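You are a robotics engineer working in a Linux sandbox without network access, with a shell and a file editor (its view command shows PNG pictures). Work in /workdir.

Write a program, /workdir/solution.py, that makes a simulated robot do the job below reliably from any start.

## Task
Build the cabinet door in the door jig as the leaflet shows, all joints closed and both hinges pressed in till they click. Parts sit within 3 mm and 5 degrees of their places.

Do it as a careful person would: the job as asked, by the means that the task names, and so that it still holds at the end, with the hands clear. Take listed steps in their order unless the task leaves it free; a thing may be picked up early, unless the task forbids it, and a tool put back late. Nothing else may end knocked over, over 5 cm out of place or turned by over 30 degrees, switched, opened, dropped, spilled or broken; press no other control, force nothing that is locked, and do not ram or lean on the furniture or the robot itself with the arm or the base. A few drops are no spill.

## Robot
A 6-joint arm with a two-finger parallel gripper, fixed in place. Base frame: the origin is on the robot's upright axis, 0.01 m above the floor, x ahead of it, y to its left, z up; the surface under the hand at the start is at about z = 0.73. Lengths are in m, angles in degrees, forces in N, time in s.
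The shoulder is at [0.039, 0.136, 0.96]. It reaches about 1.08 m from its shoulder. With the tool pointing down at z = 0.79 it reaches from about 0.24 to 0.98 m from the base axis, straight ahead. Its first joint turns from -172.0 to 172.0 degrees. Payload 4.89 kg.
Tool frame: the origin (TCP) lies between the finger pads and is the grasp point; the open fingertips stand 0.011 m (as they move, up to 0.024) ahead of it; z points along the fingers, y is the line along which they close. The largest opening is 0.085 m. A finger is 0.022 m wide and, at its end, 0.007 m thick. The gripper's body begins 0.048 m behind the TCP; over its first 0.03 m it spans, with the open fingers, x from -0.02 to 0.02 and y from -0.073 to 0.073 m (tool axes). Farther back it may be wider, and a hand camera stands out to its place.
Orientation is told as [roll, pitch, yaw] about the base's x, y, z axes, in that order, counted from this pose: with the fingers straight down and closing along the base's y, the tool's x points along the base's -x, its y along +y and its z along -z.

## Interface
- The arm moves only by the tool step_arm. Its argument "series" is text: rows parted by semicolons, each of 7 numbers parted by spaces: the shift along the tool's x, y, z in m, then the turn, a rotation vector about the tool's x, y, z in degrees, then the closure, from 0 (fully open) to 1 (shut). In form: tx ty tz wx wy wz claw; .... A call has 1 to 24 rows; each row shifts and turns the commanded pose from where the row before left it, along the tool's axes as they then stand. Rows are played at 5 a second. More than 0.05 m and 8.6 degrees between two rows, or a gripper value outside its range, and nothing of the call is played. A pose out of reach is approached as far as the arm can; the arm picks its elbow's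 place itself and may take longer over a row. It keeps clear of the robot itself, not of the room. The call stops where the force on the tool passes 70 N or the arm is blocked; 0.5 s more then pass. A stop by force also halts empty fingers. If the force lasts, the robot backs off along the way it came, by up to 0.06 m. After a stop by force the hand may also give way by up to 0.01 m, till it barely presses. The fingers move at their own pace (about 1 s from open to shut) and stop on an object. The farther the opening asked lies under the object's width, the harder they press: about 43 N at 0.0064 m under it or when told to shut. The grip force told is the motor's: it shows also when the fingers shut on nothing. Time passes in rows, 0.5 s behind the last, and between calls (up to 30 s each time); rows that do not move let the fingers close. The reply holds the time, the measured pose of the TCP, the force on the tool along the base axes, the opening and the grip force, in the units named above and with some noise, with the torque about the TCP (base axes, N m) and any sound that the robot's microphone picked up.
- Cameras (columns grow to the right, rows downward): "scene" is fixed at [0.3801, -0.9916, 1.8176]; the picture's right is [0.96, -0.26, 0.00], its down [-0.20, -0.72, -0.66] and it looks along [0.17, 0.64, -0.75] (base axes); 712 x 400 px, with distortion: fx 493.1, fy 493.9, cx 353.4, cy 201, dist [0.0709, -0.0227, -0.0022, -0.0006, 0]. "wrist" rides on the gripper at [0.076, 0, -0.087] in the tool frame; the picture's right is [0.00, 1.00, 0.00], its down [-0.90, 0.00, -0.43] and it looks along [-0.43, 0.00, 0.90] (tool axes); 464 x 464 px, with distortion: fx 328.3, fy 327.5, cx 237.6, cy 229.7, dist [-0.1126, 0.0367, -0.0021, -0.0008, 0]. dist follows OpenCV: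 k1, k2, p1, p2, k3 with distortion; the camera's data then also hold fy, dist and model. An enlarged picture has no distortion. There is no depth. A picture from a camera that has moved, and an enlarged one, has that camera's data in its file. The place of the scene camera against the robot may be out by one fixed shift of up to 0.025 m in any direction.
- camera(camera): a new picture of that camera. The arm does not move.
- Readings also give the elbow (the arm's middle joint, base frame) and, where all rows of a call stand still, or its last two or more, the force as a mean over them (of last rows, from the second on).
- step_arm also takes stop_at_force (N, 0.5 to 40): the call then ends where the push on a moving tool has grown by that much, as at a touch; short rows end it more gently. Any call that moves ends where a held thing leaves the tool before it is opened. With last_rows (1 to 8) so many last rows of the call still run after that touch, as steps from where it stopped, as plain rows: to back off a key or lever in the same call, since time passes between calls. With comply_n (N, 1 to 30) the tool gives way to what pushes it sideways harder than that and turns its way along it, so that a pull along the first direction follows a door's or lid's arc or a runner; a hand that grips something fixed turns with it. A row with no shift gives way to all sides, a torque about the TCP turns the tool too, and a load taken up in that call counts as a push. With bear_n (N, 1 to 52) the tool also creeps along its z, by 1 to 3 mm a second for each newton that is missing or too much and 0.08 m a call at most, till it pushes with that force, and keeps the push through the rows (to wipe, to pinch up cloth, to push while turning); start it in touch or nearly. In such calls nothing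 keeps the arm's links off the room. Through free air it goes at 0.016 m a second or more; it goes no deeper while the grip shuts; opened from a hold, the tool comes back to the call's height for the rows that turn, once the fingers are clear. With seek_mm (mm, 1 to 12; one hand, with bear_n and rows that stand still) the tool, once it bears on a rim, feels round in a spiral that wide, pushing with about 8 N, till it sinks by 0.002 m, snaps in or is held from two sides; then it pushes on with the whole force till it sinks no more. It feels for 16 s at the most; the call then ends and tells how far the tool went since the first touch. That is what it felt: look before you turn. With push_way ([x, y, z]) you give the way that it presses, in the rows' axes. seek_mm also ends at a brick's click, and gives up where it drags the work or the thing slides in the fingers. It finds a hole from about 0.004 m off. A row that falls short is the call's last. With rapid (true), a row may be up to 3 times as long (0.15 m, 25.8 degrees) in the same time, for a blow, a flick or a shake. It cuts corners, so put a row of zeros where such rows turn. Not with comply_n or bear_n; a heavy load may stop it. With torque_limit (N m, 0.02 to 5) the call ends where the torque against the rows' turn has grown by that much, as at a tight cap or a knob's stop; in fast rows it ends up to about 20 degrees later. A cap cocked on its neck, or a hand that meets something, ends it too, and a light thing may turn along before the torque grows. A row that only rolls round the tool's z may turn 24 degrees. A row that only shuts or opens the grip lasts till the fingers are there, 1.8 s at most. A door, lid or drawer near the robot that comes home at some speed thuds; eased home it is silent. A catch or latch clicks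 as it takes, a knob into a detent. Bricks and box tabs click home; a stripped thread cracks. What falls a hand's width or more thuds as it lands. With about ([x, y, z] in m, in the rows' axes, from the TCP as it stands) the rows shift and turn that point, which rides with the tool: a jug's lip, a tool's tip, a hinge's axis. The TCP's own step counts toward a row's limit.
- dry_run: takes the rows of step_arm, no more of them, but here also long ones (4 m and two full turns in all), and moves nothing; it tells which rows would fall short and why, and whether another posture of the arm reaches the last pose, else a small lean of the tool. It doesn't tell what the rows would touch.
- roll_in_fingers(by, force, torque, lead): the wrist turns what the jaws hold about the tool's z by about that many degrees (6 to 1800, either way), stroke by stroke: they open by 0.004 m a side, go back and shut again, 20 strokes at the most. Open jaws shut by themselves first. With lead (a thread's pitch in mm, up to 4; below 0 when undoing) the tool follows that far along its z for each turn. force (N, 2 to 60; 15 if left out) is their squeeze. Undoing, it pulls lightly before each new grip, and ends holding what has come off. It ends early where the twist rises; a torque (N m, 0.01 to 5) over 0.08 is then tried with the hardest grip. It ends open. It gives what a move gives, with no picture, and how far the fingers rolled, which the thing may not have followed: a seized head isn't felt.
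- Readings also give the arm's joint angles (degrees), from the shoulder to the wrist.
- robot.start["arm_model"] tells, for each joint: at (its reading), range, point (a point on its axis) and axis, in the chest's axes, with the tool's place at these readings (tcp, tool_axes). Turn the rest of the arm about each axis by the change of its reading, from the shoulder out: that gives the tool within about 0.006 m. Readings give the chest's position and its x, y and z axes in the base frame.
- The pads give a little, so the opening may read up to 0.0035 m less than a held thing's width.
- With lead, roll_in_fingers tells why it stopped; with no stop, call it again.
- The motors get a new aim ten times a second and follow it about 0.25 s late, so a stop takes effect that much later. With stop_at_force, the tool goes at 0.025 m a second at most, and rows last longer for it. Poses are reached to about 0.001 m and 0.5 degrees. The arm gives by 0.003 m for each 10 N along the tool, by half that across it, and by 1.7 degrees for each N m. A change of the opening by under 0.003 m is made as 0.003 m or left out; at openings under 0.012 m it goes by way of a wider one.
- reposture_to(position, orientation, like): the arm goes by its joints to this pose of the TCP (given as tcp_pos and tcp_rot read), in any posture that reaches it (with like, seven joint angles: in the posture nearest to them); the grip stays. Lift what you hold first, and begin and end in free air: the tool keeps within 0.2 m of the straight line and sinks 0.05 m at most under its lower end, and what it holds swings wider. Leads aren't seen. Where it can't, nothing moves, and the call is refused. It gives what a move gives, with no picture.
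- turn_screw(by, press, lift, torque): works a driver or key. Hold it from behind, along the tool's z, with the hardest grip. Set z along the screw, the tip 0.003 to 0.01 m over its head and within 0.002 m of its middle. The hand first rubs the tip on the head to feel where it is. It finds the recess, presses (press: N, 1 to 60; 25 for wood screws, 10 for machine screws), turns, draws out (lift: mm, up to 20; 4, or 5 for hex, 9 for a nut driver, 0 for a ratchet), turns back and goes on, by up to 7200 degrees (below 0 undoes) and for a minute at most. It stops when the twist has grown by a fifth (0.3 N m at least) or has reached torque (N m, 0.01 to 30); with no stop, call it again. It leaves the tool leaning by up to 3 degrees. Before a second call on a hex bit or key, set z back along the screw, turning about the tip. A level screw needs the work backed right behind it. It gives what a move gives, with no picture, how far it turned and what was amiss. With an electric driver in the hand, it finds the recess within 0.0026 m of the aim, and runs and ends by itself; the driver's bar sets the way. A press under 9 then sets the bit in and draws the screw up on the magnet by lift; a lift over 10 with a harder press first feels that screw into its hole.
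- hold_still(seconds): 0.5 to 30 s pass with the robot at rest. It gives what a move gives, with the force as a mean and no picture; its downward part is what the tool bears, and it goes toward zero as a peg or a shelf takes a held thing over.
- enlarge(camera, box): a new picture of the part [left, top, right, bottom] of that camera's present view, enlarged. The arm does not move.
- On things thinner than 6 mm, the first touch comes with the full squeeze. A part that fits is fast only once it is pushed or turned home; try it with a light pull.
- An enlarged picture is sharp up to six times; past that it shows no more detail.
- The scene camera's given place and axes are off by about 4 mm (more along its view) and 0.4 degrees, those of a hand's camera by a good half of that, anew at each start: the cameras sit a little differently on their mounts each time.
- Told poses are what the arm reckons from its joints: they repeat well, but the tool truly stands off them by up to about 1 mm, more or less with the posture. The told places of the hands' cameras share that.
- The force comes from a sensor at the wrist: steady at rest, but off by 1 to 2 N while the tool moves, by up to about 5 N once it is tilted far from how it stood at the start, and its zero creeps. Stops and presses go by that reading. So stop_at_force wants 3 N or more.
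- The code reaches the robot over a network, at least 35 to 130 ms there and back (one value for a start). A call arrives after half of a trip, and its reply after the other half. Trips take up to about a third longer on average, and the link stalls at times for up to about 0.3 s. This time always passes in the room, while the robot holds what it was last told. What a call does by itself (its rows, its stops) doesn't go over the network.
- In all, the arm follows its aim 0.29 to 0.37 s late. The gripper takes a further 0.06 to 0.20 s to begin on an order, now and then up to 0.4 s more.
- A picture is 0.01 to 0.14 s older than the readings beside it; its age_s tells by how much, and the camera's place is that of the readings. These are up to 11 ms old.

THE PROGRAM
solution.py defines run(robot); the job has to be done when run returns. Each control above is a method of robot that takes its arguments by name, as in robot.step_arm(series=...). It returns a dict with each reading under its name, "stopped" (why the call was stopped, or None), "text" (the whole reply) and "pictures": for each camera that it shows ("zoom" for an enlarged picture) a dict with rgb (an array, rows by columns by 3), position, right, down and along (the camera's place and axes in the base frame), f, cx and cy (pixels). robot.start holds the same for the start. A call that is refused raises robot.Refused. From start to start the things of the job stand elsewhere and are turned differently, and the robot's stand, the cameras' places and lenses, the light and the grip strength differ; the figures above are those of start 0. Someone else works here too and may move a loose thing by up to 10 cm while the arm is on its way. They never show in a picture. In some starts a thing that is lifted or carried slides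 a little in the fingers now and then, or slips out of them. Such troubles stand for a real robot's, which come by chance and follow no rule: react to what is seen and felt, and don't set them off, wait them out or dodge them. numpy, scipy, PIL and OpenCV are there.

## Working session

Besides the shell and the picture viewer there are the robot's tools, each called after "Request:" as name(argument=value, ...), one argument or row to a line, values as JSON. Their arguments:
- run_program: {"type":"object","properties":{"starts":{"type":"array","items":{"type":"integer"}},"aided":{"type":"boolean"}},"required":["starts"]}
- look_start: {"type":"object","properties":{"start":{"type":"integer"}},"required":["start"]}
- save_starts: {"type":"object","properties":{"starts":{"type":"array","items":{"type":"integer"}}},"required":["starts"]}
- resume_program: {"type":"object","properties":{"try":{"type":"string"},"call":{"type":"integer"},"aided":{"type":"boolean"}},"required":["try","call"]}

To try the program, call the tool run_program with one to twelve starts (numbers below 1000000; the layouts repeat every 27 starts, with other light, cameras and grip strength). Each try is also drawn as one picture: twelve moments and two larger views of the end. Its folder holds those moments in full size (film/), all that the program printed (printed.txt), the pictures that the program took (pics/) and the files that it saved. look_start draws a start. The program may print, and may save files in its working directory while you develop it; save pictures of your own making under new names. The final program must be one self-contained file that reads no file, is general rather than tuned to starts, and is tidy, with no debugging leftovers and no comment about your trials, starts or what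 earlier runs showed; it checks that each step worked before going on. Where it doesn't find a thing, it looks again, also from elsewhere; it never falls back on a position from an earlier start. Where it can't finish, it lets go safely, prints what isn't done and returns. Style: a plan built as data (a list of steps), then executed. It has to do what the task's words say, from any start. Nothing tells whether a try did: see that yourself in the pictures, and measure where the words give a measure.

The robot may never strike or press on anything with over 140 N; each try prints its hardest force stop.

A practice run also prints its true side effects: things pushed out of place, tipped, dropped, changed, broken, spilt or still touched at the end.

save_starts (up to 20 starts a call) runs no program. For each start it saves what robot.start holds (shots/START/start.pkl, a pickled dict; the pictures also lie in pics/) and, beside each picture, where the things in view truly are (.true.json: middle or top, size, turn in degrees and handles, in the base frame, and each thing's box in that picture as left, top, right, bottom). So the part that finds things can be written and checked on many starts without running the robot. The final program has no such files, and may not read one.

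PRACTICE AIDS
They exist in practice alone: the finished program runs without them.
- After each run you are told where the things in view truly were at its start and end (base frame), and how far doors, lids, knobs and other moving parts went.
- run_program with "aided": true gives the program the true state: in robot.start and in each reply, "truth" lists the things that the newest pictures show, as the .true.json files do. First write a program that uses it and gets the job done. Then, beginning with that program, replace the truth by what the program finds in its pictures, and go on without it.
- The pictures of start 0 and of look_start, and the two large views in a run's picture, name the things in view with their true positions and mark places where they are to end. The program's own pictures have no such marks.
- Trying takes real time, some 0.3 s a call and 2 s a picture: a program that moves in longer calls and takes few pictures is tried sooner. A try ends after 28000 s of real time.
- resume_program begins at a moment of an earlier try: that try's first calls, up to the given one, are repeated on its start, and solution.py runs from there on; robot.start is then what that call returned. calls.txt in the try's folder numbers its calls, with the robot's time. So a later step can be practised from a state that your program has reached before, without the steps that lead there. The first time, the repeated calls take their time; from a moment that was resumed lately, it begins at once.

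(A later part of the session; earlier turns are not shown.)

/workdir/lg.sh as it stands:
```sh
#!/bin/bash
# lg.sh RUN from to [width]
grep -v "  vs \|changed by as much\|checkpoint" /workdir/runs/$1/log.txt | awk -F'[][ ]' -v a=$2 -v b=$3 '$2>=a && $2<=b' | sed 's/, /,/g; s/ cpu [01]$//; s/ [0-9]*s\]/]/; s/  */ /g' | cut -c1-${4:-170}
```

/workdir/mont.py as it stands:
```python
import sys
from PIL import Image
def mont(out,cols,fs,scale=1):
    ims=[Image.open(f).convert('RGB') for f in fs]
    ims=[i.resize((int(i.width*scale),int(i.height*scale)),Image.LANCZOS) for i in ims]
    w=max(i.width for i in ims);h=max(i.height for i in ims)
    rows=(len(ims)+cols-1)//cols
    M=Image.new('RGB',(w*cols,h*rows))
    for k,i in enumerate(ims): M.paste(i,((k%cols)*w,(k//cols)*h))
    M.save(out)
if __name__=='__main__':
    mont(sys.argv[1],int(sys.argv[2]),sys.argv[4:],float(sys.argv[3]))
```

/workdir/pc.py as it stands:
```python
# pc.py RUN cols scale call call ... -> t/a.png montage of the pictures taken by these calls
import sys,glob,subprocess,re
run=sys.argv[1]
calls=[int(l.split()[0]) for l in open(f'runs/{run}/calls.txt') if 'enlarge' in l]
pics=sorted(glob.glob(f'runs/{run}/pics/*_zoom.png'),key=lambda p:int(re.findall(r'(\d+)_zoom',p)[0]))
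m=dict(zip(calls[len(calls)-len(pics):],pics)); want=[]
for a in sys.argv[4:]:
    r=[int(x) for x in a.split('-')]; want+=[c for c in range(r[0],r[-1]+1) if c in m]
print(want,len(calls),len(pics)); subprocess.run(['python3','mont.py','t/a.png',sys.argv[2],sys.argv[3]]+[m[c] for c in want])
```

Request:
run_program(
  starts=[29,31,39,41,43,32],
  aided=true,
)

```text
start 29: the program ran to its end; ended at 3912 s after 3583 calls; force stops 0; side effects: none; picture: runs/032_start29/film.png
truly, at the start (base frame, m): plain stile middle [0.671, -0.252, 0.763], turned -94.0 degrees; end rail middle [0.858, 0.201, 0.747], turned 96.0 degrees; end rail middle [0.853, -0.096, 0.755], turned 167.0 degrees; center rail middle [0.911, -0.219, 0.747], turned -32.0 degrees; door slat middle [0.57, -0.558, 0.768], turned -105.0 degrees; door slat middle [0.605, -0.569, 0.768], turned -105.0 degrees; door slat middle [0.639, -0.579, 0.768], turned -105.0 degrees; door slat middle [0.674, -0.587, 0.768], turned -105.0 degrees; door slat middle [0.708, -0.599, 0.768], turned -105.0 degrees; door slat middle [0.744, -0.604, 0.768], turned -105.0 degrees; door slat middle [0.778, -0.617, 0.768], turned -105.0 degrees; door slat middle [0.812, -0.628, 0.768], turned -105.0 degrees; hinge stile middle [0.568, -0.205, 0.747], turned -97.0 degrees; cup hinge middle [0.719, 0.245, 0.748], turned -66.0 degrees; cup hinge middle [0.939, 0.139, 0.748], turned 2.0 degrees
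truly, at the end (base frame, m): plain stile middle [0.772, -0.253, 0.775], turned 86.0 degrees; end rail middle [0.786, -0.083, 0.872], turned -94.0 degrees; end rail middle [0.759, -0.426, 0.873], turned 86.0 degrees; center rail middle [0.772, -0.252, 0.872], turned -95.0 degrees; door slat middle [0.766, -0.335, 0.851], turned 86.0 degrees; door slat middle [0.766, -0.335, 0.812], turned -94.0 degrees; door slat middle [0.779, -0.17, 0.93], turned 86.0 degrees; door slat middle [0.779, -0.17, 0.891], turned -94.0 degrees; door slat middle [0.779, -0.17, 0.851], turned 86.0 degrees; door slat middle [0.779, -0.17, 0.812], turned 86.0 degrees; door slat middle [0.765, -0.336, 0.891], turned -94.0 degrees; door slat middle [0.765, -0.333, 0.93], turned 85.0 degrees; hinge stile middle [0.673, -0.25, 0.747], turned -94.0 degrees; cup hinge middle [0.719, 0.245, 0.748], turned -66.0 degrees; cup hinge middle [0.939, 0.139, 0.748], turned 2.0 degrees
[93] fit the plain stile: the plain stile slipped out of the fingers
[241] fit the right rail: the end rail is not seen under the fingers
[249] fit the right rail: the end rail is not where it was
[438] fit the left slat 3: the slat slipped out of the fingers
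[551] fit the right slat 1: the slat slipped out of the fingers
[710] fit the right slat 4: the slat is not where it was
[743] fit the right slat 4: the slat is not where it was
[776] fit the right slat 4: the slat is not where it was
[866] fit the hinge stile: the hinge stile slipped out of the fingers
[1199] fit the hinge stile: the hinge stile slipped out of the fingers
[1488] fit the hinge stile: the hinge stile would not go in
[1770] fit the hinge stile: the hinge stile would not go in
[2082] fit the hinge stile: the hinge stile would not go in
[2351] fit the hinge stile: the hinge stile would not go in
[2365] fit the hinge stile: the hinge stile slipped out of the fingers
[2391] fit the hinge stile: the hinge stile slipped out of the fingers
[2732] fit the hinge stile: the hinge stile would not go in
[3005] fit the hinge stile: the hinge stile would not go in
[3318] fit the hinge stile: the hinge stile would not go in
[3582] fit the hinge stile: the hinge stile would not go in
[3583] Not done: fit the hinge stile; fit the left hinge; fit the right hinge; check the door; take the hand away

start 31: the program ran to its end; ended at 4307 s after 1794 calls; force stops 1, the hardest at 70 N; side effects: none; picture: runs/032_start31/film.png
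truly, at the start (base frame, m): plain stile middle [0.704, -0.205, 0.758], turned -84.0 degrees; end rail middle [0.927, -0.008, 0.742], turned 152.0 degrees; end rail middle [0.9, -0.173, 0.749], turned 83.0 degrees; center rail middle [0.741, -0.17, 0.749], turned 9.0 degrees; door slat middle [0.682, -0.513, 0.762], turned -88.0 degrees; door slat middle [0.718, -0.513, 0.762], turned -88.0 degrees; door slat middle [0.754, -0.513, 0.762], turned -88.0 degrees; door slat middle [0.79, -0.509, 0.762], turned -88.0 degrees; door slat middle [0.826, -0.511, 0.762], turned -88.0 degrees; door slat middle [0.862, -0.506, 0.762], turned -88.0 degrees; door slat middle [0.898, -0.508, 0.762], turned -88.0 degrees; door slat middle [0.934, -0.508, 0.762], turned -88.0 degrees; hinge stile middle [0.598, -0.22, 0.742], turned 90.0 degrees; cup hinge middle [0.747, 0.24, 0.743], turned -159.0 degrees; cup hinge middle [0.599, 0.056, 0.743], turned 20.0 degrees
truly, at the end (base frame, m): plain stile middle [0.807, -0.19, 0.77], turned 87.0 degrees; end rail middle [0.797, -0.36, 0.867], turned 86.0 degrees; end rail middle [0.817, -0.02, 0.867], turned -93.0 degrees; center rail middle [0.807, -0.19, 0.867], turned -94.0 degrees; door slat middle [0.802, -0.273, 0.846], turned 87.0 degrees; door slat middle [0.802, -0.272, 0.806], turned 87.0 degrees; door slat middle [0.811, -0.107, 0.925], turned 87.0 degrees; door slat middle [0.812, -0.107, 0.885], turned 87.0 degrees; door slat middle [0.812, -0.107, 0.846], turned 86.0 degrees; door slat middle [0.812, -0.107, 0.806], turned 87.0 degrees; door slat middle [0.948, -0.503, 0.762], turned -87.0 degrees; door slat middle [0.982, -0.501, 0.762], turned -87.0 degrees; hinge stile middle [0.598, -0.22, 0.742], turned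 90.0 degrees; cup hinge middle [0.747, 0.24, 0.743], turned -159.0 degrees; cup hinge middle [0.599, 0.056, 0.743], turned 20.0 degrees
[73] find the jig and the parts: not found: slat block
[147] find the jig and the parts: not found: slat block
[221] find the jig and the parts: not found: slat block
[295] find the jig and the parts: not found: slat block
[369] find the jig and the parts: not found: slat block
[443] find the jig and the parts: not found: slat block
[517] find the jig and the parts: not found: slat block
[591] find the jig and the parts: not found: slat block
[665] find the jig and the parts: not found: slat block
[739] find the jig and the parts: not found: slat block
[813] find the jig and the parts: not found: slat block
[919] fit the plain stile: the fingers met something beside the end rail
[928] fit the plain stile: the end rail is not where it was
[1285] fit the left slat 4: the slat slipped out of the fingers
[1391] fit the right slat 2: the slat is not seen under the fingers
[1476] fit the right slat 3: the slat is not where it was
[1511] fit the right slat 3: the slat is not where it was
[1523] fit the right slat 3: the slat is not where it was
[1542] fit the right slat 3: the slat is not where it was
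[1580] fit the right slat 3: the slat is not where it was
[1613] fit the right slat 3: the slat is not where it was
[1646] fit the right slat 3: the slat is not where it was
[1656] fit the right slat 3: the slat is not where it was
[1688] fit the right slat 3: the slat is not where it was
[1723] fit the right slat 3: the slat is not where it was
[1760] fit the right slat 3: the slat is not where it was
[1792] fit the right slat 3: the slat is not where it was
[1794] Not done: fit the right slat 3; fit the right slat 4; fit the hinge stile; fit the left hinge; fit the right hinge; check the door; take the hand away

start 39: the program ran to its end; ended at 1799 s after 888 calls; force stops 0; side effects: none; picture: runs/032_start39/film.png
truly, at the start (base frame, m): plain stile middle [0.674, -0.113, 0.772], turned 80.0 degrees; end rail middle [0.884, 0.274, 0.764], turned -113.0 degrees; end rail middle [0.909, -0.036, 0.757], turned -169.0 degrees; center rail middle [0.771, 0.329, 0.757], turned -54.0 degrees; door slat middle [0.681, -0.447, 0.777], turned -99.0 degrees; door slat middle [0.716, -0.454, 0.777], turned -99.0 degrees; door slat middle [0.751, -0.461, 0.777], turned -99.0 degrees; door slat middle [0.787, -0.465, 0.777], turned -99.0 degrees; door slat middle [0.822, -0.474, 0.777], turned -99.0 degrees; door slat middle [0.859, -0.475, 0.777], turned -99.0 degrees; door slat middle [0.894, -0.484, 0.777], turned -99.0 degrees; door slat middle [0.929, -0.492, 0.777], turned -99.0 degrees; hinge stile middle [0.564, 0.182, 0.757], turned 94.0 degrees; cup hinge middle [0.949, 0.211, 0.785], turned 83.0 degrees; cup hinge middle [0.744, 0.401, 0.757], turned -92.0 degrees; rail block middle [0.784, 0.201, 0.763], turned -97.0 degrees
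truly, at the end (base frame, m): plain stile middle [0.674, -0.113, 0.772], turned 80.0 degrees; end rail middle [0.884, 0.274, 0.764], turned -113.0 degrees; end rail middle [0.909, -0.036, 0.757], turned -169.0 degrees; center rail middle [0.771, 0.329, 0.757], turned -54.0 degrees; door slat middle [0.681, -0.447, 0.777], turned -99.0 degrees; door slat middle [0.716, -0.454, 0.777], turned -99.0 degrees; door slat middle [0.751, -0.461, 0.777], turned -99.0 degrees; door slat middle [0.787, -0.465, 0.777], turned -99.0 degrees; door slat middle [0.822, -0.474, 0.777], turned -99.0 degrees; door slat middle [0.859, -0.475, 0.777], turned -99.0 degrees; door slat middle [0.894, -0.484, 0.777], turned -99.0 degrees; door slat middle [0.929, -0.492, 0.777], turned -99.0 degrees; hinge stile middle [0.564, 0.182, 0.757], turned 94.0 degrees; cup hinge middle [0.949, 0.211, 0.785], turned 83.0 degrees; cup hinge middle [0.744, 0.401, 0.757], turned -92.0 degrees
[73] find the jig and the parts: not found: slat block
[147] find the jig and the parts: not found: slat block
[221] find the jig and the parts: not found: slat block
[295] find the jig and the parts: not found: slat block
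[369] find the jig and the parts: not found: slat block
[443] find the jig and the parts: not found: slat block
[517] find the jig and the parts: not found: slat block
[591] find the jig and the parts: not found: slat block
[665] find the jig and the parts: not found: slat block
[739] find the jig and the parts: not found: slat block
[813] find the jig and the parts: not found: slat block
[887] find the jig and the parts: not found: slat block
[888] Not done: find the jig and the parts; fit the plain stile; fit the center rail; fit the left rail; fit the right rail; fit the left slat 1; fit the left slat 2; fit the left slat 3; fit the left slat 4; fit the right slat 1; fit the right slat 2; fit the right slat 3; fit the right slat 4; fit the hinge stile; fit the left hinge; fit the right hinge; check the door; take the hand away

start 41: the program ran to its end; ended at 1185 s after 763 calls; force stops 0; side effects: none; picture: runs/032_start41/film.png
truly, at the start (base frame, m): plain stile middle [0.933, 0.068, 0.757], turned -85.0 degrees; end rail middle [0.802, -0.126, 0.754], turned -73.0 degrees; end rail middle [0.62, 0.103, 0.742], turned 0.0 degrees; center rail middle [0.709, 0.342, 0.742], turned 124.0 degrees; door slat middle [0.708, -0.549, 0.762], turned -66.0 degrees; door slat middle [0.741, -0.535, 0.762], turned -66.0 degrees; door slat middle [0.774, -0.522, 0.762], turned -66.0 degrees; door slat middle [0.806, -0.505, 0.762], turned -66.0 degrees; door slat middle [0.841, -0.494, 0.762], turned -66.0 degrees; door slat middle [0.872, -0.475, 0.762], turned -66.0 degrees; door slat middle [0.906, -0.464, 0.762], turned -66.0 degrees; door slat middle [0.94, -0.451, 0.762], turned -66.0 degrees; hinge stile middle [0.649, -0.199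, 0.742], turned -81.0 degrees; cup hinge middle [0.82, 0.428, 0.742], turned -8.0 degrees; cup hinge middle [0.627, 0.363, 0.742], turned -54.0 degrees
truly, at the end (base frame, m): plain stile middle [0.842, -0.125, 0.769], turned 95.0 degrees; end rail middle [0.828, 0.044, 0.866], turned -84.0 degrees; end rail middle [0.857, -0.295, 0.866], turned 96.0 degrees; center rail middle [0.842, -0.125, 0.866], turned -85.0 degrees; door slat middle [0.836, -0.043, 0.924], turned -85.0 degrees; door slat middle [0.836, -0.043, 0.885], turned 95.0 degrees; door slat middle [0.836, -0.043, 0.845], turned -85.0 degrees; door slat middle [0.836, -0.044, 0.806], turned 95.0 degrees; door slat middle [0.85, -0.207, 0.806], turned -85.0 degrees; door slat middle [0.849, -0.207, 0.845], turned -85.0 degrees; door slat middle [0.85, -0.207, 0.885], turned -85.0 degrees; door slat middle [0.943, -0.447, 0.762], turned -66.0 degrees; hinge stile middle [0.649, -0.199, 0.742], turned -81.0 degrees; cup hinge middle [0.82, 0.428, 0.742], turned -8.0 degrees; cup hinge middle [0.627, 0.363, 0.742], turned -54.0 degrees
[75] fit the plain stile: the end rail slipped out of the fingers
[301] fit the left slat 2: the slat slipped out of the fingers
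[450] fit the right slat 1: the slat slipped out of the fingers
[484] fit the right slat 1: the slat slipped out of the fingers
[519] fit the right slat 1: the slat slipped out of the fingers
[674] fit the right slat 4: the slat is not where it was
[691] fit the right slat 4: the slat block cannot be slid along
[698] fit the right slat 4: the slat block cannot be slid along
[705] fit the right slat 4: the slat block cannot be slid along
[712] fit the right slat 4: the slat block cannot be slid along
[719] fit the right slat 4: the slat block cannot be slid along
[726] fit the right slat 4: the slat block cannot be slid along
[733] fit the right slat 4: the slat block cannot be slid along
[740] fit the right slat 4: the slat block cannot be slid along
[747] fit the right slat 4: the slat block cannot be slid along
[754] fit the right slat 4: the slat block cannot be slid along
[761] fit the right slat 4: the slat block cannot be slid along
[763] Not done: fit the right slat 4; fit the hinge stile; fit the left hinge; fit the right hinge; check the door; take the hand away

start 43: the program ran to its end; ended at 1840 s after 888 calls; force stops 0; side effects: none; picture: runs/032_start43/film.png
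truly, at the start (base frame, m): plain stile middle [0.633, -0.045, 0.766], turned 93.0 degrees; end rail middle [0.803, 0.39, 0.751], turned 85.0 degrees; end rail middle [0.528, 0.292, 0.751], turned 141.0 degrees; center rail middle [0.743, 0.002, 0.763], turned 97.0 degrees; door slat middle [0.664, -0.367, 0.771], turned -82.0 degrees; door slat middle [0.7, -0.363, 0.771], turned -82.0 degrees; door slat middle [0.736, -0.36, 0.771], turned -82.0 degrees; door slat middle [0.771, -0.353, 0.771], turned -82.0 degrees; door slat middle [0.807, -0.351, 0.771], turned -82.0 degrees; door slat middle [0.843, -0.341, 0.771], turned -82.0 degrees; door slat middle [0.879, -0.34, 0.771], turned -82.0 degrees; door slat middle [0.915, -0.337, 0.771], turned -82.0 degrees; hinge stile middle [0.553, -0.019, 0.751], turned -93.0 degrees; cup hinge middle [0.833, 0.199, 0.751], turned -25.0 degrees; cup hinge middle [0.916, 0.296, 0.751], turned 88.0 degrees; rail block middle [0.712, 0.296, 0.757], turned -90.0 degrees
truly, at the end (base frame, m): plain stile middle [0.633, -0.045, 0.766], turned 93.0 degrees; end rail middle [0.803, 0.39, 0.751], turned 85.0 degrees; end rail middle [0.528, 0.292, 0.751], turned 141.0 degrees; center rail middle [0.743, 0.002, 0.763], turned 97.0 degrees; door slat middle [0.664, -0.367, 0.771], turned -82.0 degrees; door slat middle [0.7, -0.363, 0.771], turned -82.0 degrees; door slat middle [0.736, -0.36, 0.771], turned -82.0 degrees; door slat middle [0.771, -0.353, 0.771], turned -82.0 degrees; door slat middle [0.807, -0.351, 0.771], turned -82.0 degrees; door slat middle [0.843, -0.341, 0.771], turned -82.0 degrees; door slat middle [0.879, -0.34, 0.771], turned -82.0 degrees; door slat middle [0.915, -0.337, 0.771], turned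 -82.0 degrees; hinge stile middle [0.553, -0.019, 0.751], turned -93.0 degrees; cup hinge middle [0.833, 0.199, 0.751], turned -25.0 degrees; cup hinge middle [0.916, 0.296, 0.751], turned 88.0 degrees
[73] find the jig and the parts: not found: slat block
[147] find the jig and the parts: not found: slat block
[221] find the jig and the parts: not found: slat block
[295] find the jig and the parts: not found: slat block
[369] find the jig and the parts: not found: slat block
[443] find the jig and the parts: not found: slat block
[517] find the jig and the parts: not found: slat block
[591] find the jig and the parts: not found: slat block
[665] find the jig and the parts: not found: slat block
[739] find the jig and the parts: not found: slat block
[813] find the jig and the parts: not found: slat block
[887] find the jig and the parts: not found: slat block
[888] Not done: find the jig and the parts; fit the plain stile; fit the center rail; fit the left rail; fit the right rail; fit the left slat 1; fit the left slat 2; fit the left slat 3; fit the left slat 4; fit the right slat 1; fit the right slat 2; fit the right slat 3; fit the right slat 4; fit the hinge stile; fit the left hinge; fit the right hinge; check the door; take the hand away

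start 32: the program ran to its end; ended at 1354 s after 552 calls; force stops 0; side effects: none; picture: runs/032_start32/film.png
truly, at the start (base frame, m): plain stile middle [0.747, -0.165, 0.77], turned 100.0 degrees; end rail middle [0.903, -0.098, 0.763], turned -62.0 degrees; end rail middle [0.752, 0.027, 0.77], turned -169.0 degrees; center rail middle [0.805, 0.351, 0.754], turned -13.0 degrees; door slat middle [0.624, -0.439, 0.775], turned -93.0 degrees; door slat middle [0.66, -0.442, 0.775], turned -93.0 degrees; door slat middle [0.696, -0.445, 0.775], turned -93.0 degrees; door slat middle [0.732, -0.445, 0.775], turned -93.0 degrees; door slat middle [0.768, -0.45, 0.775], turned -93.0 degrees; door slat middle [0.804, -0.448, 0.775], turned -93.0 degrees; door slat middle [0.84, -0.454, 0.775], turned -93.0 degrees; door slat middle [0.876, -0.458, 0.775], turned -93.0 degrees; hinge stile middle [0.642, -0.148, 0.754], turned -88.0 degrees; cup hinge middle [0.879, 0.341, 0.755], turned 127.0 degrees; cup hinge middle [0.646, 0.392, 0.755], turned 16.0 degrees; rail block middle [0.781, 0.182, 0.761], turned -86.0 degrees
truly, at the end (base frame, m): plain stile middle [0.733, -0.137, 0.754], turned 87.0 degrees; end rail middle [0.731, 0.381, 0.754], turned -30.0 degrees; end rail middle [0.686, 0.025, 0.754], turned -179.0 degrees; center rail middle [0.805, 0.351, 0.754], turned -13.0 degrees; door slat middle [0.624, -0.439, 0.775], turned -93.0 degrees; door slat middle [0.66, -0.442, 0.775], turned -93.0 degrees; door slat middle [0.696, -0.445, 0.775], turned -93.0 degrees; door slat middle [0.732, -0.445, 0.775], turned -93.0 degrees; door slat middle [0.768, -0.45, 0.775], turned -93.0 degrees; door slat middle [0.804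, -0.448, 0.775], turned -93.0 degrees; door slat middle [0.84, -0.454, 0.775], turned -93.0 degrees; door slat middle [0.876, -0.458, 0.775], turned -93.0 degrees; hinge stile middle [0.641, -0.148, 0.754], turned -88.0 degrees; cup hinge middle [0.879, 0.341, 0.755], turned 127.0 degrees; cup hinge middle [0.646, 0.392, 0.755], turned 16.0 degrees
[73] find the jig and the parts: not found: slat block
[147] find the jig and the parts: not found: slat block
[221] find the jig and the parts: not found: slat block
[295] find the jig and the parts: not found: slat block
[390] fit the plain stile: the plain stile slipped out of the fingers
[401] fit the plain stile: the plain stile is not in its seat
[416] fit the plain stile: the plain stile is not where it was
[431] fit the plain stile: the plain stile is not where it was
[446] fit the plain stile: the plain stile is not where it was
[461] fit the plain stile: the plain stile is not where it was
[476] fit the plain stile: the plain stile is not where it was
[491] fit the plain stile: the plain stile is not where it was
[506] fit the plain stile: the plain stile is not where it was
[521] fit the plain stile: the plain stile is not where it was
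[536] fit the plain stile: the plain stile is not where it was
[551] fit the plain stile: the plain stile is not where it was
[552] Not done: fit the plain stile; fit the center rail; fit the left rail; fit the right rail; fit the left slat 1; fit the left slat 2; fit the left slat 3; fit the left slat 4; fit the right slat 1; fit the right slat 2; fit the right slat 3; fit the right slat 4; fit the hinge stile; fit the left hinge; fit the right hinge; check the door; take the hand away
```

```bash
cd /workdir; ./lg.sh 032_start29 660 960 200 | grep -v "find_missing\|touch_down\|feed" | awk '!/ door / || NR%3==0' | head -70
```

```text
[661] take gap 6.0/6.0
[668] held slat [0.1,-0.3,-1.3] [-1.11,-0.28,0.26] 0.78/0.73 err [-0.0,-0.1,0.7] cpu 2
[676] held slat [0.1,-0.1,-0.5] [-0.24,-0.3,0.04] 0.78/0.77 err [-0.0,0.1,1.2] 
[676] line_up goal [0.5,0.0,0.7] [0.04,0.08,0.22] at [-0.1,0.2,100.9] [-0.28,-0.29,0.25] cpu 2
[679] lower True [83.2,-0.1,140.8] [-0.29,-0.39,0.25] [-1.5,1.2,2.1] cpu 2
[686] joined right slat 3 True home 1.00 else 0.93
[686] true door slat [-81.1,1.1,179.4] 85.0 0
[686] true door slat [-82.0,0.1,61.4] 85.0 0
[686] inspect right slat 3 None None
[686] STEP fit the right slat 4 t=1112
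[686] next_move slat ('[780.4,-618.2,811.6] [176.46,-23.46,15.44]',0.045,array([-0.043, 0.025, 0. ])) cpu 3
[693] refresh slat [784.5,-619.4,770.1] [0.09,0.0,74.89] [-0.5,0.6,2.1]
[693] next_move slat ('[776.4,-617.2,811.8] [172.41,-22.87,33.51]',0.045,array([-0.043, 0.025, 0. ])) cpu 2
[703] next_move slat seat=True cost 0.0 grip [0.0,0.0,28.0] [0.0,180.0,0.0] open 24 rock 0
[710] PRINT fit the right slat 4: the slat is not where it was
[721] next_move slat ('[780.5,-617.9,812.2] [176.5,-23.28,15.44]',0.045,array([-0.077, 0.021, 0. ])) cpu 3
[727] refresh slat [784.5,-619.4,769.9] [0.1,-0.04,74.87] [-0.5,0.6,1.9]
[727] next_move slat ('[776.4,-617.2,811.6] [172.41,-22.89,33.51]',0.045,array([-0.043, 0.025, 0. ])) cpu 2
[736] next_move slat seat=True cost 0.0 grip [0.0,0.0,28.0] [0.0,180.0,0.0] open 24 rock 0
[743] PRINT fit the right slat 4: the slat is not where it was
[754] next_move slat ('[778.9,-617.5,812.0] [176.5,-23.25,15.44]',0.045,array([-0.029, 0.008, 0. ])) cpu 2
[760] refresh slat [782.9,-618.8,769.9] [-4.22,-3.23,74.82] [-0.1,0.2,1.9]
[760] next_move slat ('[779.1,-617.8,812.2] [176.47,-23.44,15.44]',0.045,array([-0.029, 0.008, 0. ])) cpu 2
[769] next_move slat seat=True cost 0.0 grip [0.0,0.0,28.0] [0.0,180.0,0.0] open 24 rock 0
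[776] PRINT fit the right slat 4: the slat is not where it was
[793] refresh slat [782.8,-617.4,769.7] [6.09,-7.89,-104.97] [-0.2,0.6,2.7]
[799] ! out of reach,approached as far as the arm can: row 4 (row 4: joint 3 at its end (1 is at the shoulder); short by 0.007 m and 0.0 degrees) [-0.4,-0.3,3.1] 0.006
[809] next_move slat seat=True cost 3.3 grip [-20.0,0.0,28.0] [0.0,180.0,0.0] open 24 rock 0
[816] refresh slat [792.5,-618.7,769.7] [-106.14,138.47,-10.71] [-0.5,0.3,1.7]
[816] next_move slat seat=True cost 3.1 grip [20.0,0.0,28.0] [0.0,180.0,0.0] open 24 rock 0
[822] take gap 6.0/6.0
[831] held slat [-0.1,-0.3,-1.1] [-0.29,-0.44,0.29] 0.81/0.74 err [-0.1,-0.0,1.0] cpu 2
[842] door [0.0,0.0,0.4] [-0.02,0.01,-0.03] side [-0. 0. 0.2] [[0.8,0.4,-0.0],[0.5,0.3,0.0],[-0.3,0.2,0.3],[0.6,0.2,0.1]]
[842] held slat [-0.1,-0.1,0.2] [-0.51,-0.09,0.01] 0.86/0.77 err [0.1,0.6,1.3] 
[842] line_up goal [0.4,0.3,0.4] [-0.02,0.01,0.04] at [0.4,0.3,61.5] [-0.43,-0.0,-0.1] cpu 3
[844] lower True [83.4,0.6,180.6] [-0.43,-0.2,-0.1] [-0.0,0.3,2.2] cpu 3
[851] joined right slat 4 True home 1.00 else 0.92
[851] true door slat [82.5,0.2,100.4] 85.0 0
[851] true door slat [-81.1,1.1,140.4] -95.0 180
[851] true door slat [83.5,0.3,140.4] -94.0 0
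[851] inspect right slat 4 None None
[851] STEP fit the hinge stile t=1393
[851] next_move hinge stile seat=True cost 0.4 grip [30.0,-19.0,0.0] [0.0,127.28,127.28] open 68 rock 0
[855] refresh hinge stile [566.5,-205.2,748.1] [-66.25,74.88,-74.13] [-0.5,-0.2,1.1]
[855] next_move hinge stile seat=True cost 0.4 grip [30.0,-19.0,0.0] [0.0,127.28,127.28] open 68 rock 0
[861] take gap 50.1/50.0
[862] ! heard: thud,thud,thud | stopped in row 15: the held thing left the tool; the commanded pose is now the measured one [1.5,1.9,1.2] 0.0165
[862] DROP hinge stile [-23.2,-106.8,404.0] [-2.71,1.56,-1.5] row 15 of 22
[866] PRINT fit the hinge stile: the hinge stile slipped out of the fingers
[878] next_move hinge stile seat=True cost 0.4 grip [30.0,-19.0,0.0] [0.0,127.28,127.28] open 68 rock 0
[883] refresh hinge stile [653.9,-245.4,748.2] [-70.51,68.3,-67.7] [-0.1,0.6,1.2]
[883] next_move hinge stile seat=True cost 0.4 grip [30.0,-19.0,0.0] [0.0,127.28,127.28] open 68 rock 0
[889] take gap 50.1/50.0
[897] door [-0.0,-0.2,-0.1] [-0.01,0.07,-0.02] side [0.1 0.1 0.5] [[0.4,-0.1,-0.1],[-0.4,-0.4,-0.0],[-0.0,-0.5,-0.0],[-0.9,0.2,0.1]]
[897] held hinge stile [0.6,2.1,-0.1] [-0.46,0.09,-1.6] 0.95/0.94 err [0.1,0.0,0.6] 
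[907] held hinge stile [0.2,0.2,-0.0] [0.08,0.01,-0.03] 0.96/0.97 err [0.2,0.4,0.5] 
[907] line_up goal [-0.3,0.0,-0.1] [0.0,0.09,0.05] at [-0.1,-0.2,27.0] [0.05,0.15,0.05]
[910] lower False [-0.2,0.2,245.7] [0.15,0.05,0.05] [-2.1,2.1,-1.3]
[916] door [0.1,0.0,-0.3] [-0.02,0.09,-0.01] side [ 0.1 -0.1 -0.2] [[-0.0,-0.0,0.0],[-0.1,-0.4,0.1],[-0.0,-0.5,-0.1],[-1.0,0.4,0.1]]
[916] held hinge stile [-0.3,-0.2,0.0] [0.17,-0.02,-0.02] 0.96/0.97 err [0.4,-0.2,0.3] 
[916] line_up goal [-0.2,-0.0,-0.3] [-0.02,0.09,0.06] at [-0.5,0.0,26.7] [0.33,0.04,0.03]
[919] lower False [-0.6,-0.4,245.6] [0.13,-0.07,0.03] [-2.7,1.9,-1.3]
[925] held hinge stile [0.4,0.2,-0.0] [-0.2,0.01,0.04] 0.96/0.97 err [0.2,-0.5,0.2] 
[934] door [1.4,-0.8,-0.3] [-0.07,0.06,-0.19] side [ 0. -0.3 -0.3] [[0.2,0.2,-0.0],[-1.6,0.3,0.2],[-0.0,-0.6,-0.1],[0.0,-0.0,0.2]]
[934] held hinge stile [-0.6,-0.5,0.1] [0.14,0.02,0.08] 0.96/0.52 err [-1.0,0.6,0.5] cpu 2
[945] held hinge stile [0.3,0.3,-0.1] [0.16,-0.04,-0.13] 0.97/0.91 err [-0.6,0.2,0.2] 
[955] held hinge stile [0.3,0.2,-0.0] [-0.27,0.01,0.04] 0.97/0.96 err [0.1,0.2,0.1] 
[955] line_up goal [-0.2,0.0,-0.2] [-0.01,0.06,0.71] at [0.1,-0.3,26.5] [-0.44,0.02,0.77] cpu 3
[958] lower False [-0.2,-0.2,245.5] [-0.44,0.02,0.77] [-1.8,1.7,-1.1] cpu 3
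```

```bash
cd /workdir && grep " door " runs/032_start29/log.txt | awk '{print $1, $(NF-2),$(NF-1),$NF}' | tr '\n' ' ' | cut -c1-1800; python3 pc.py 032_start29 4 0.7 706-710 738-743 830-848
```

```text
[55 1.3 1.1] 0 [55 1. ] 0 [55 0.8 1.2] 0 [55 1.1 0.9] 0 [55 1. ] 0 [55 1.2 1.1] 0 [55 1.3 0.9] 0 [55 0.7 0.8] 0 [55 2.1 11.9] 0 [124 0. 0.2] [] [135 -0. 0.1] [] [143 0. 0.2] [] [162 [[0.2, 0.3, 0.3]] [171 [[-0.1, 0.3, 0.3]] [181 [[0.3, 0.3, 0.2]] [201 [0.1, 0.5, 0.0]] [208 [0.3, 0.4, 0.1]] [216 [0.2, 0.4, 0.1]] [223 [0.1, 0.3, 0.1]] [233 [0.4, 0.3, 0.1]] [302 [0.4, 0.3, 0.1]] [311 [0.5, 0.3, 0.1]] [320 [0.6, 0.3, 0.0]] [364 [0.7, 0.1, 0.0]] [372 [0.4, 0.2, -0.0]] [382 [0.4, 0.3, -0.0]] [382 61.4] 85.0 0 [403 [0.2, -0.0, 0.0]] [412 [-0.1, 0.5, 0.0]] [422 [0.5, 0.3, -0.0]] [422 100.4] 86.0 0 [422 61.4] 85.0 0 [478 [-0.0, 0.0, 0.0]] [486 [-0.0, 0.0, 0.0]] [495 [-0.1, 0.3, 0.0]] [495 140.4] -95.0 180 [495 100.4] 85.0 0 [495 61.4] 85.0 0 [517 [0.6, 0.2, 0.0]] [525 [0.2, 0.2, 0.0]] [534 [1.1, 0.4, 0.1]] [534 179.4] 85.0 0 [534 140.4] -95.0 180 [534 100.4] 86.0 0 [534 61.4] 85.0 0 [590 [0.4, 0.3, 0.1]] [598 [0.5, 0.3, 0.0]] [607 [0.8, 0.5, 0.3]] [607 61.4] -95.0 0 [607 179.4] 85.0 0 [607 140.4] -95.0 180 [607 100.4] 85.0 0 [607 61.4] 85.0 0 [628 [0.6, 0.0, 0.1]] [638 [0.5, 0.1, 0.1]] [648 [0.7, 0.4, 0.2]] [648 100.4] 85.0 0 [648 61.4] -95.0 0 [648 179.4] 85.0 0 [648 140.4] -95.0 180 [648 100.4] 85.0 0 [648 61.4] 85.0 0 [668 [0.5, 0.2, 0.0]] [676 [0.5, 0.2, -0.0]] [686 [0.6, 0.5, 0.1]] [686 100.4] 85.0 0 [686 61.4] -95.0 0 [686 179.4] 85.0 0 [686 140.4] -95.0 180 [686 100.4] 85.0 0 [686 61.4] 85.0 0 [686 140.4] -94.0 0 [831 [0.3, 0.1, -0.0]] [842 [0.6, 0.2, 0.1]] [851 [0.6, 0.5, 0.2]] [851 100.4] 85.0 0 [851 61.4] -95.0 0 [851 179.4] 85.0 0 [851 140.4] -95.0 180 [851 100.4] 85.0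 0 [851 61.4] 85.0 0 [851 140.4] -94.0 0 [851 179.4] 85.0 0 [897 [-0.9, 0.2, 0.1]] [907 [-1.0, 0.3, 0.1]] [916 [-1.0, 0.4, 0.1]] [925 [-0.8, 0.3, 0.1]] [934 [0.0, -0.0, 0.2]] [945 [-1.0, 0.4, 0.1]] [955 
[706, 707, 709, 710, 739, 740, 742, 743, 830, 831, 836, 837, 838, 839, 840, 841, 842] 1978 1978
```

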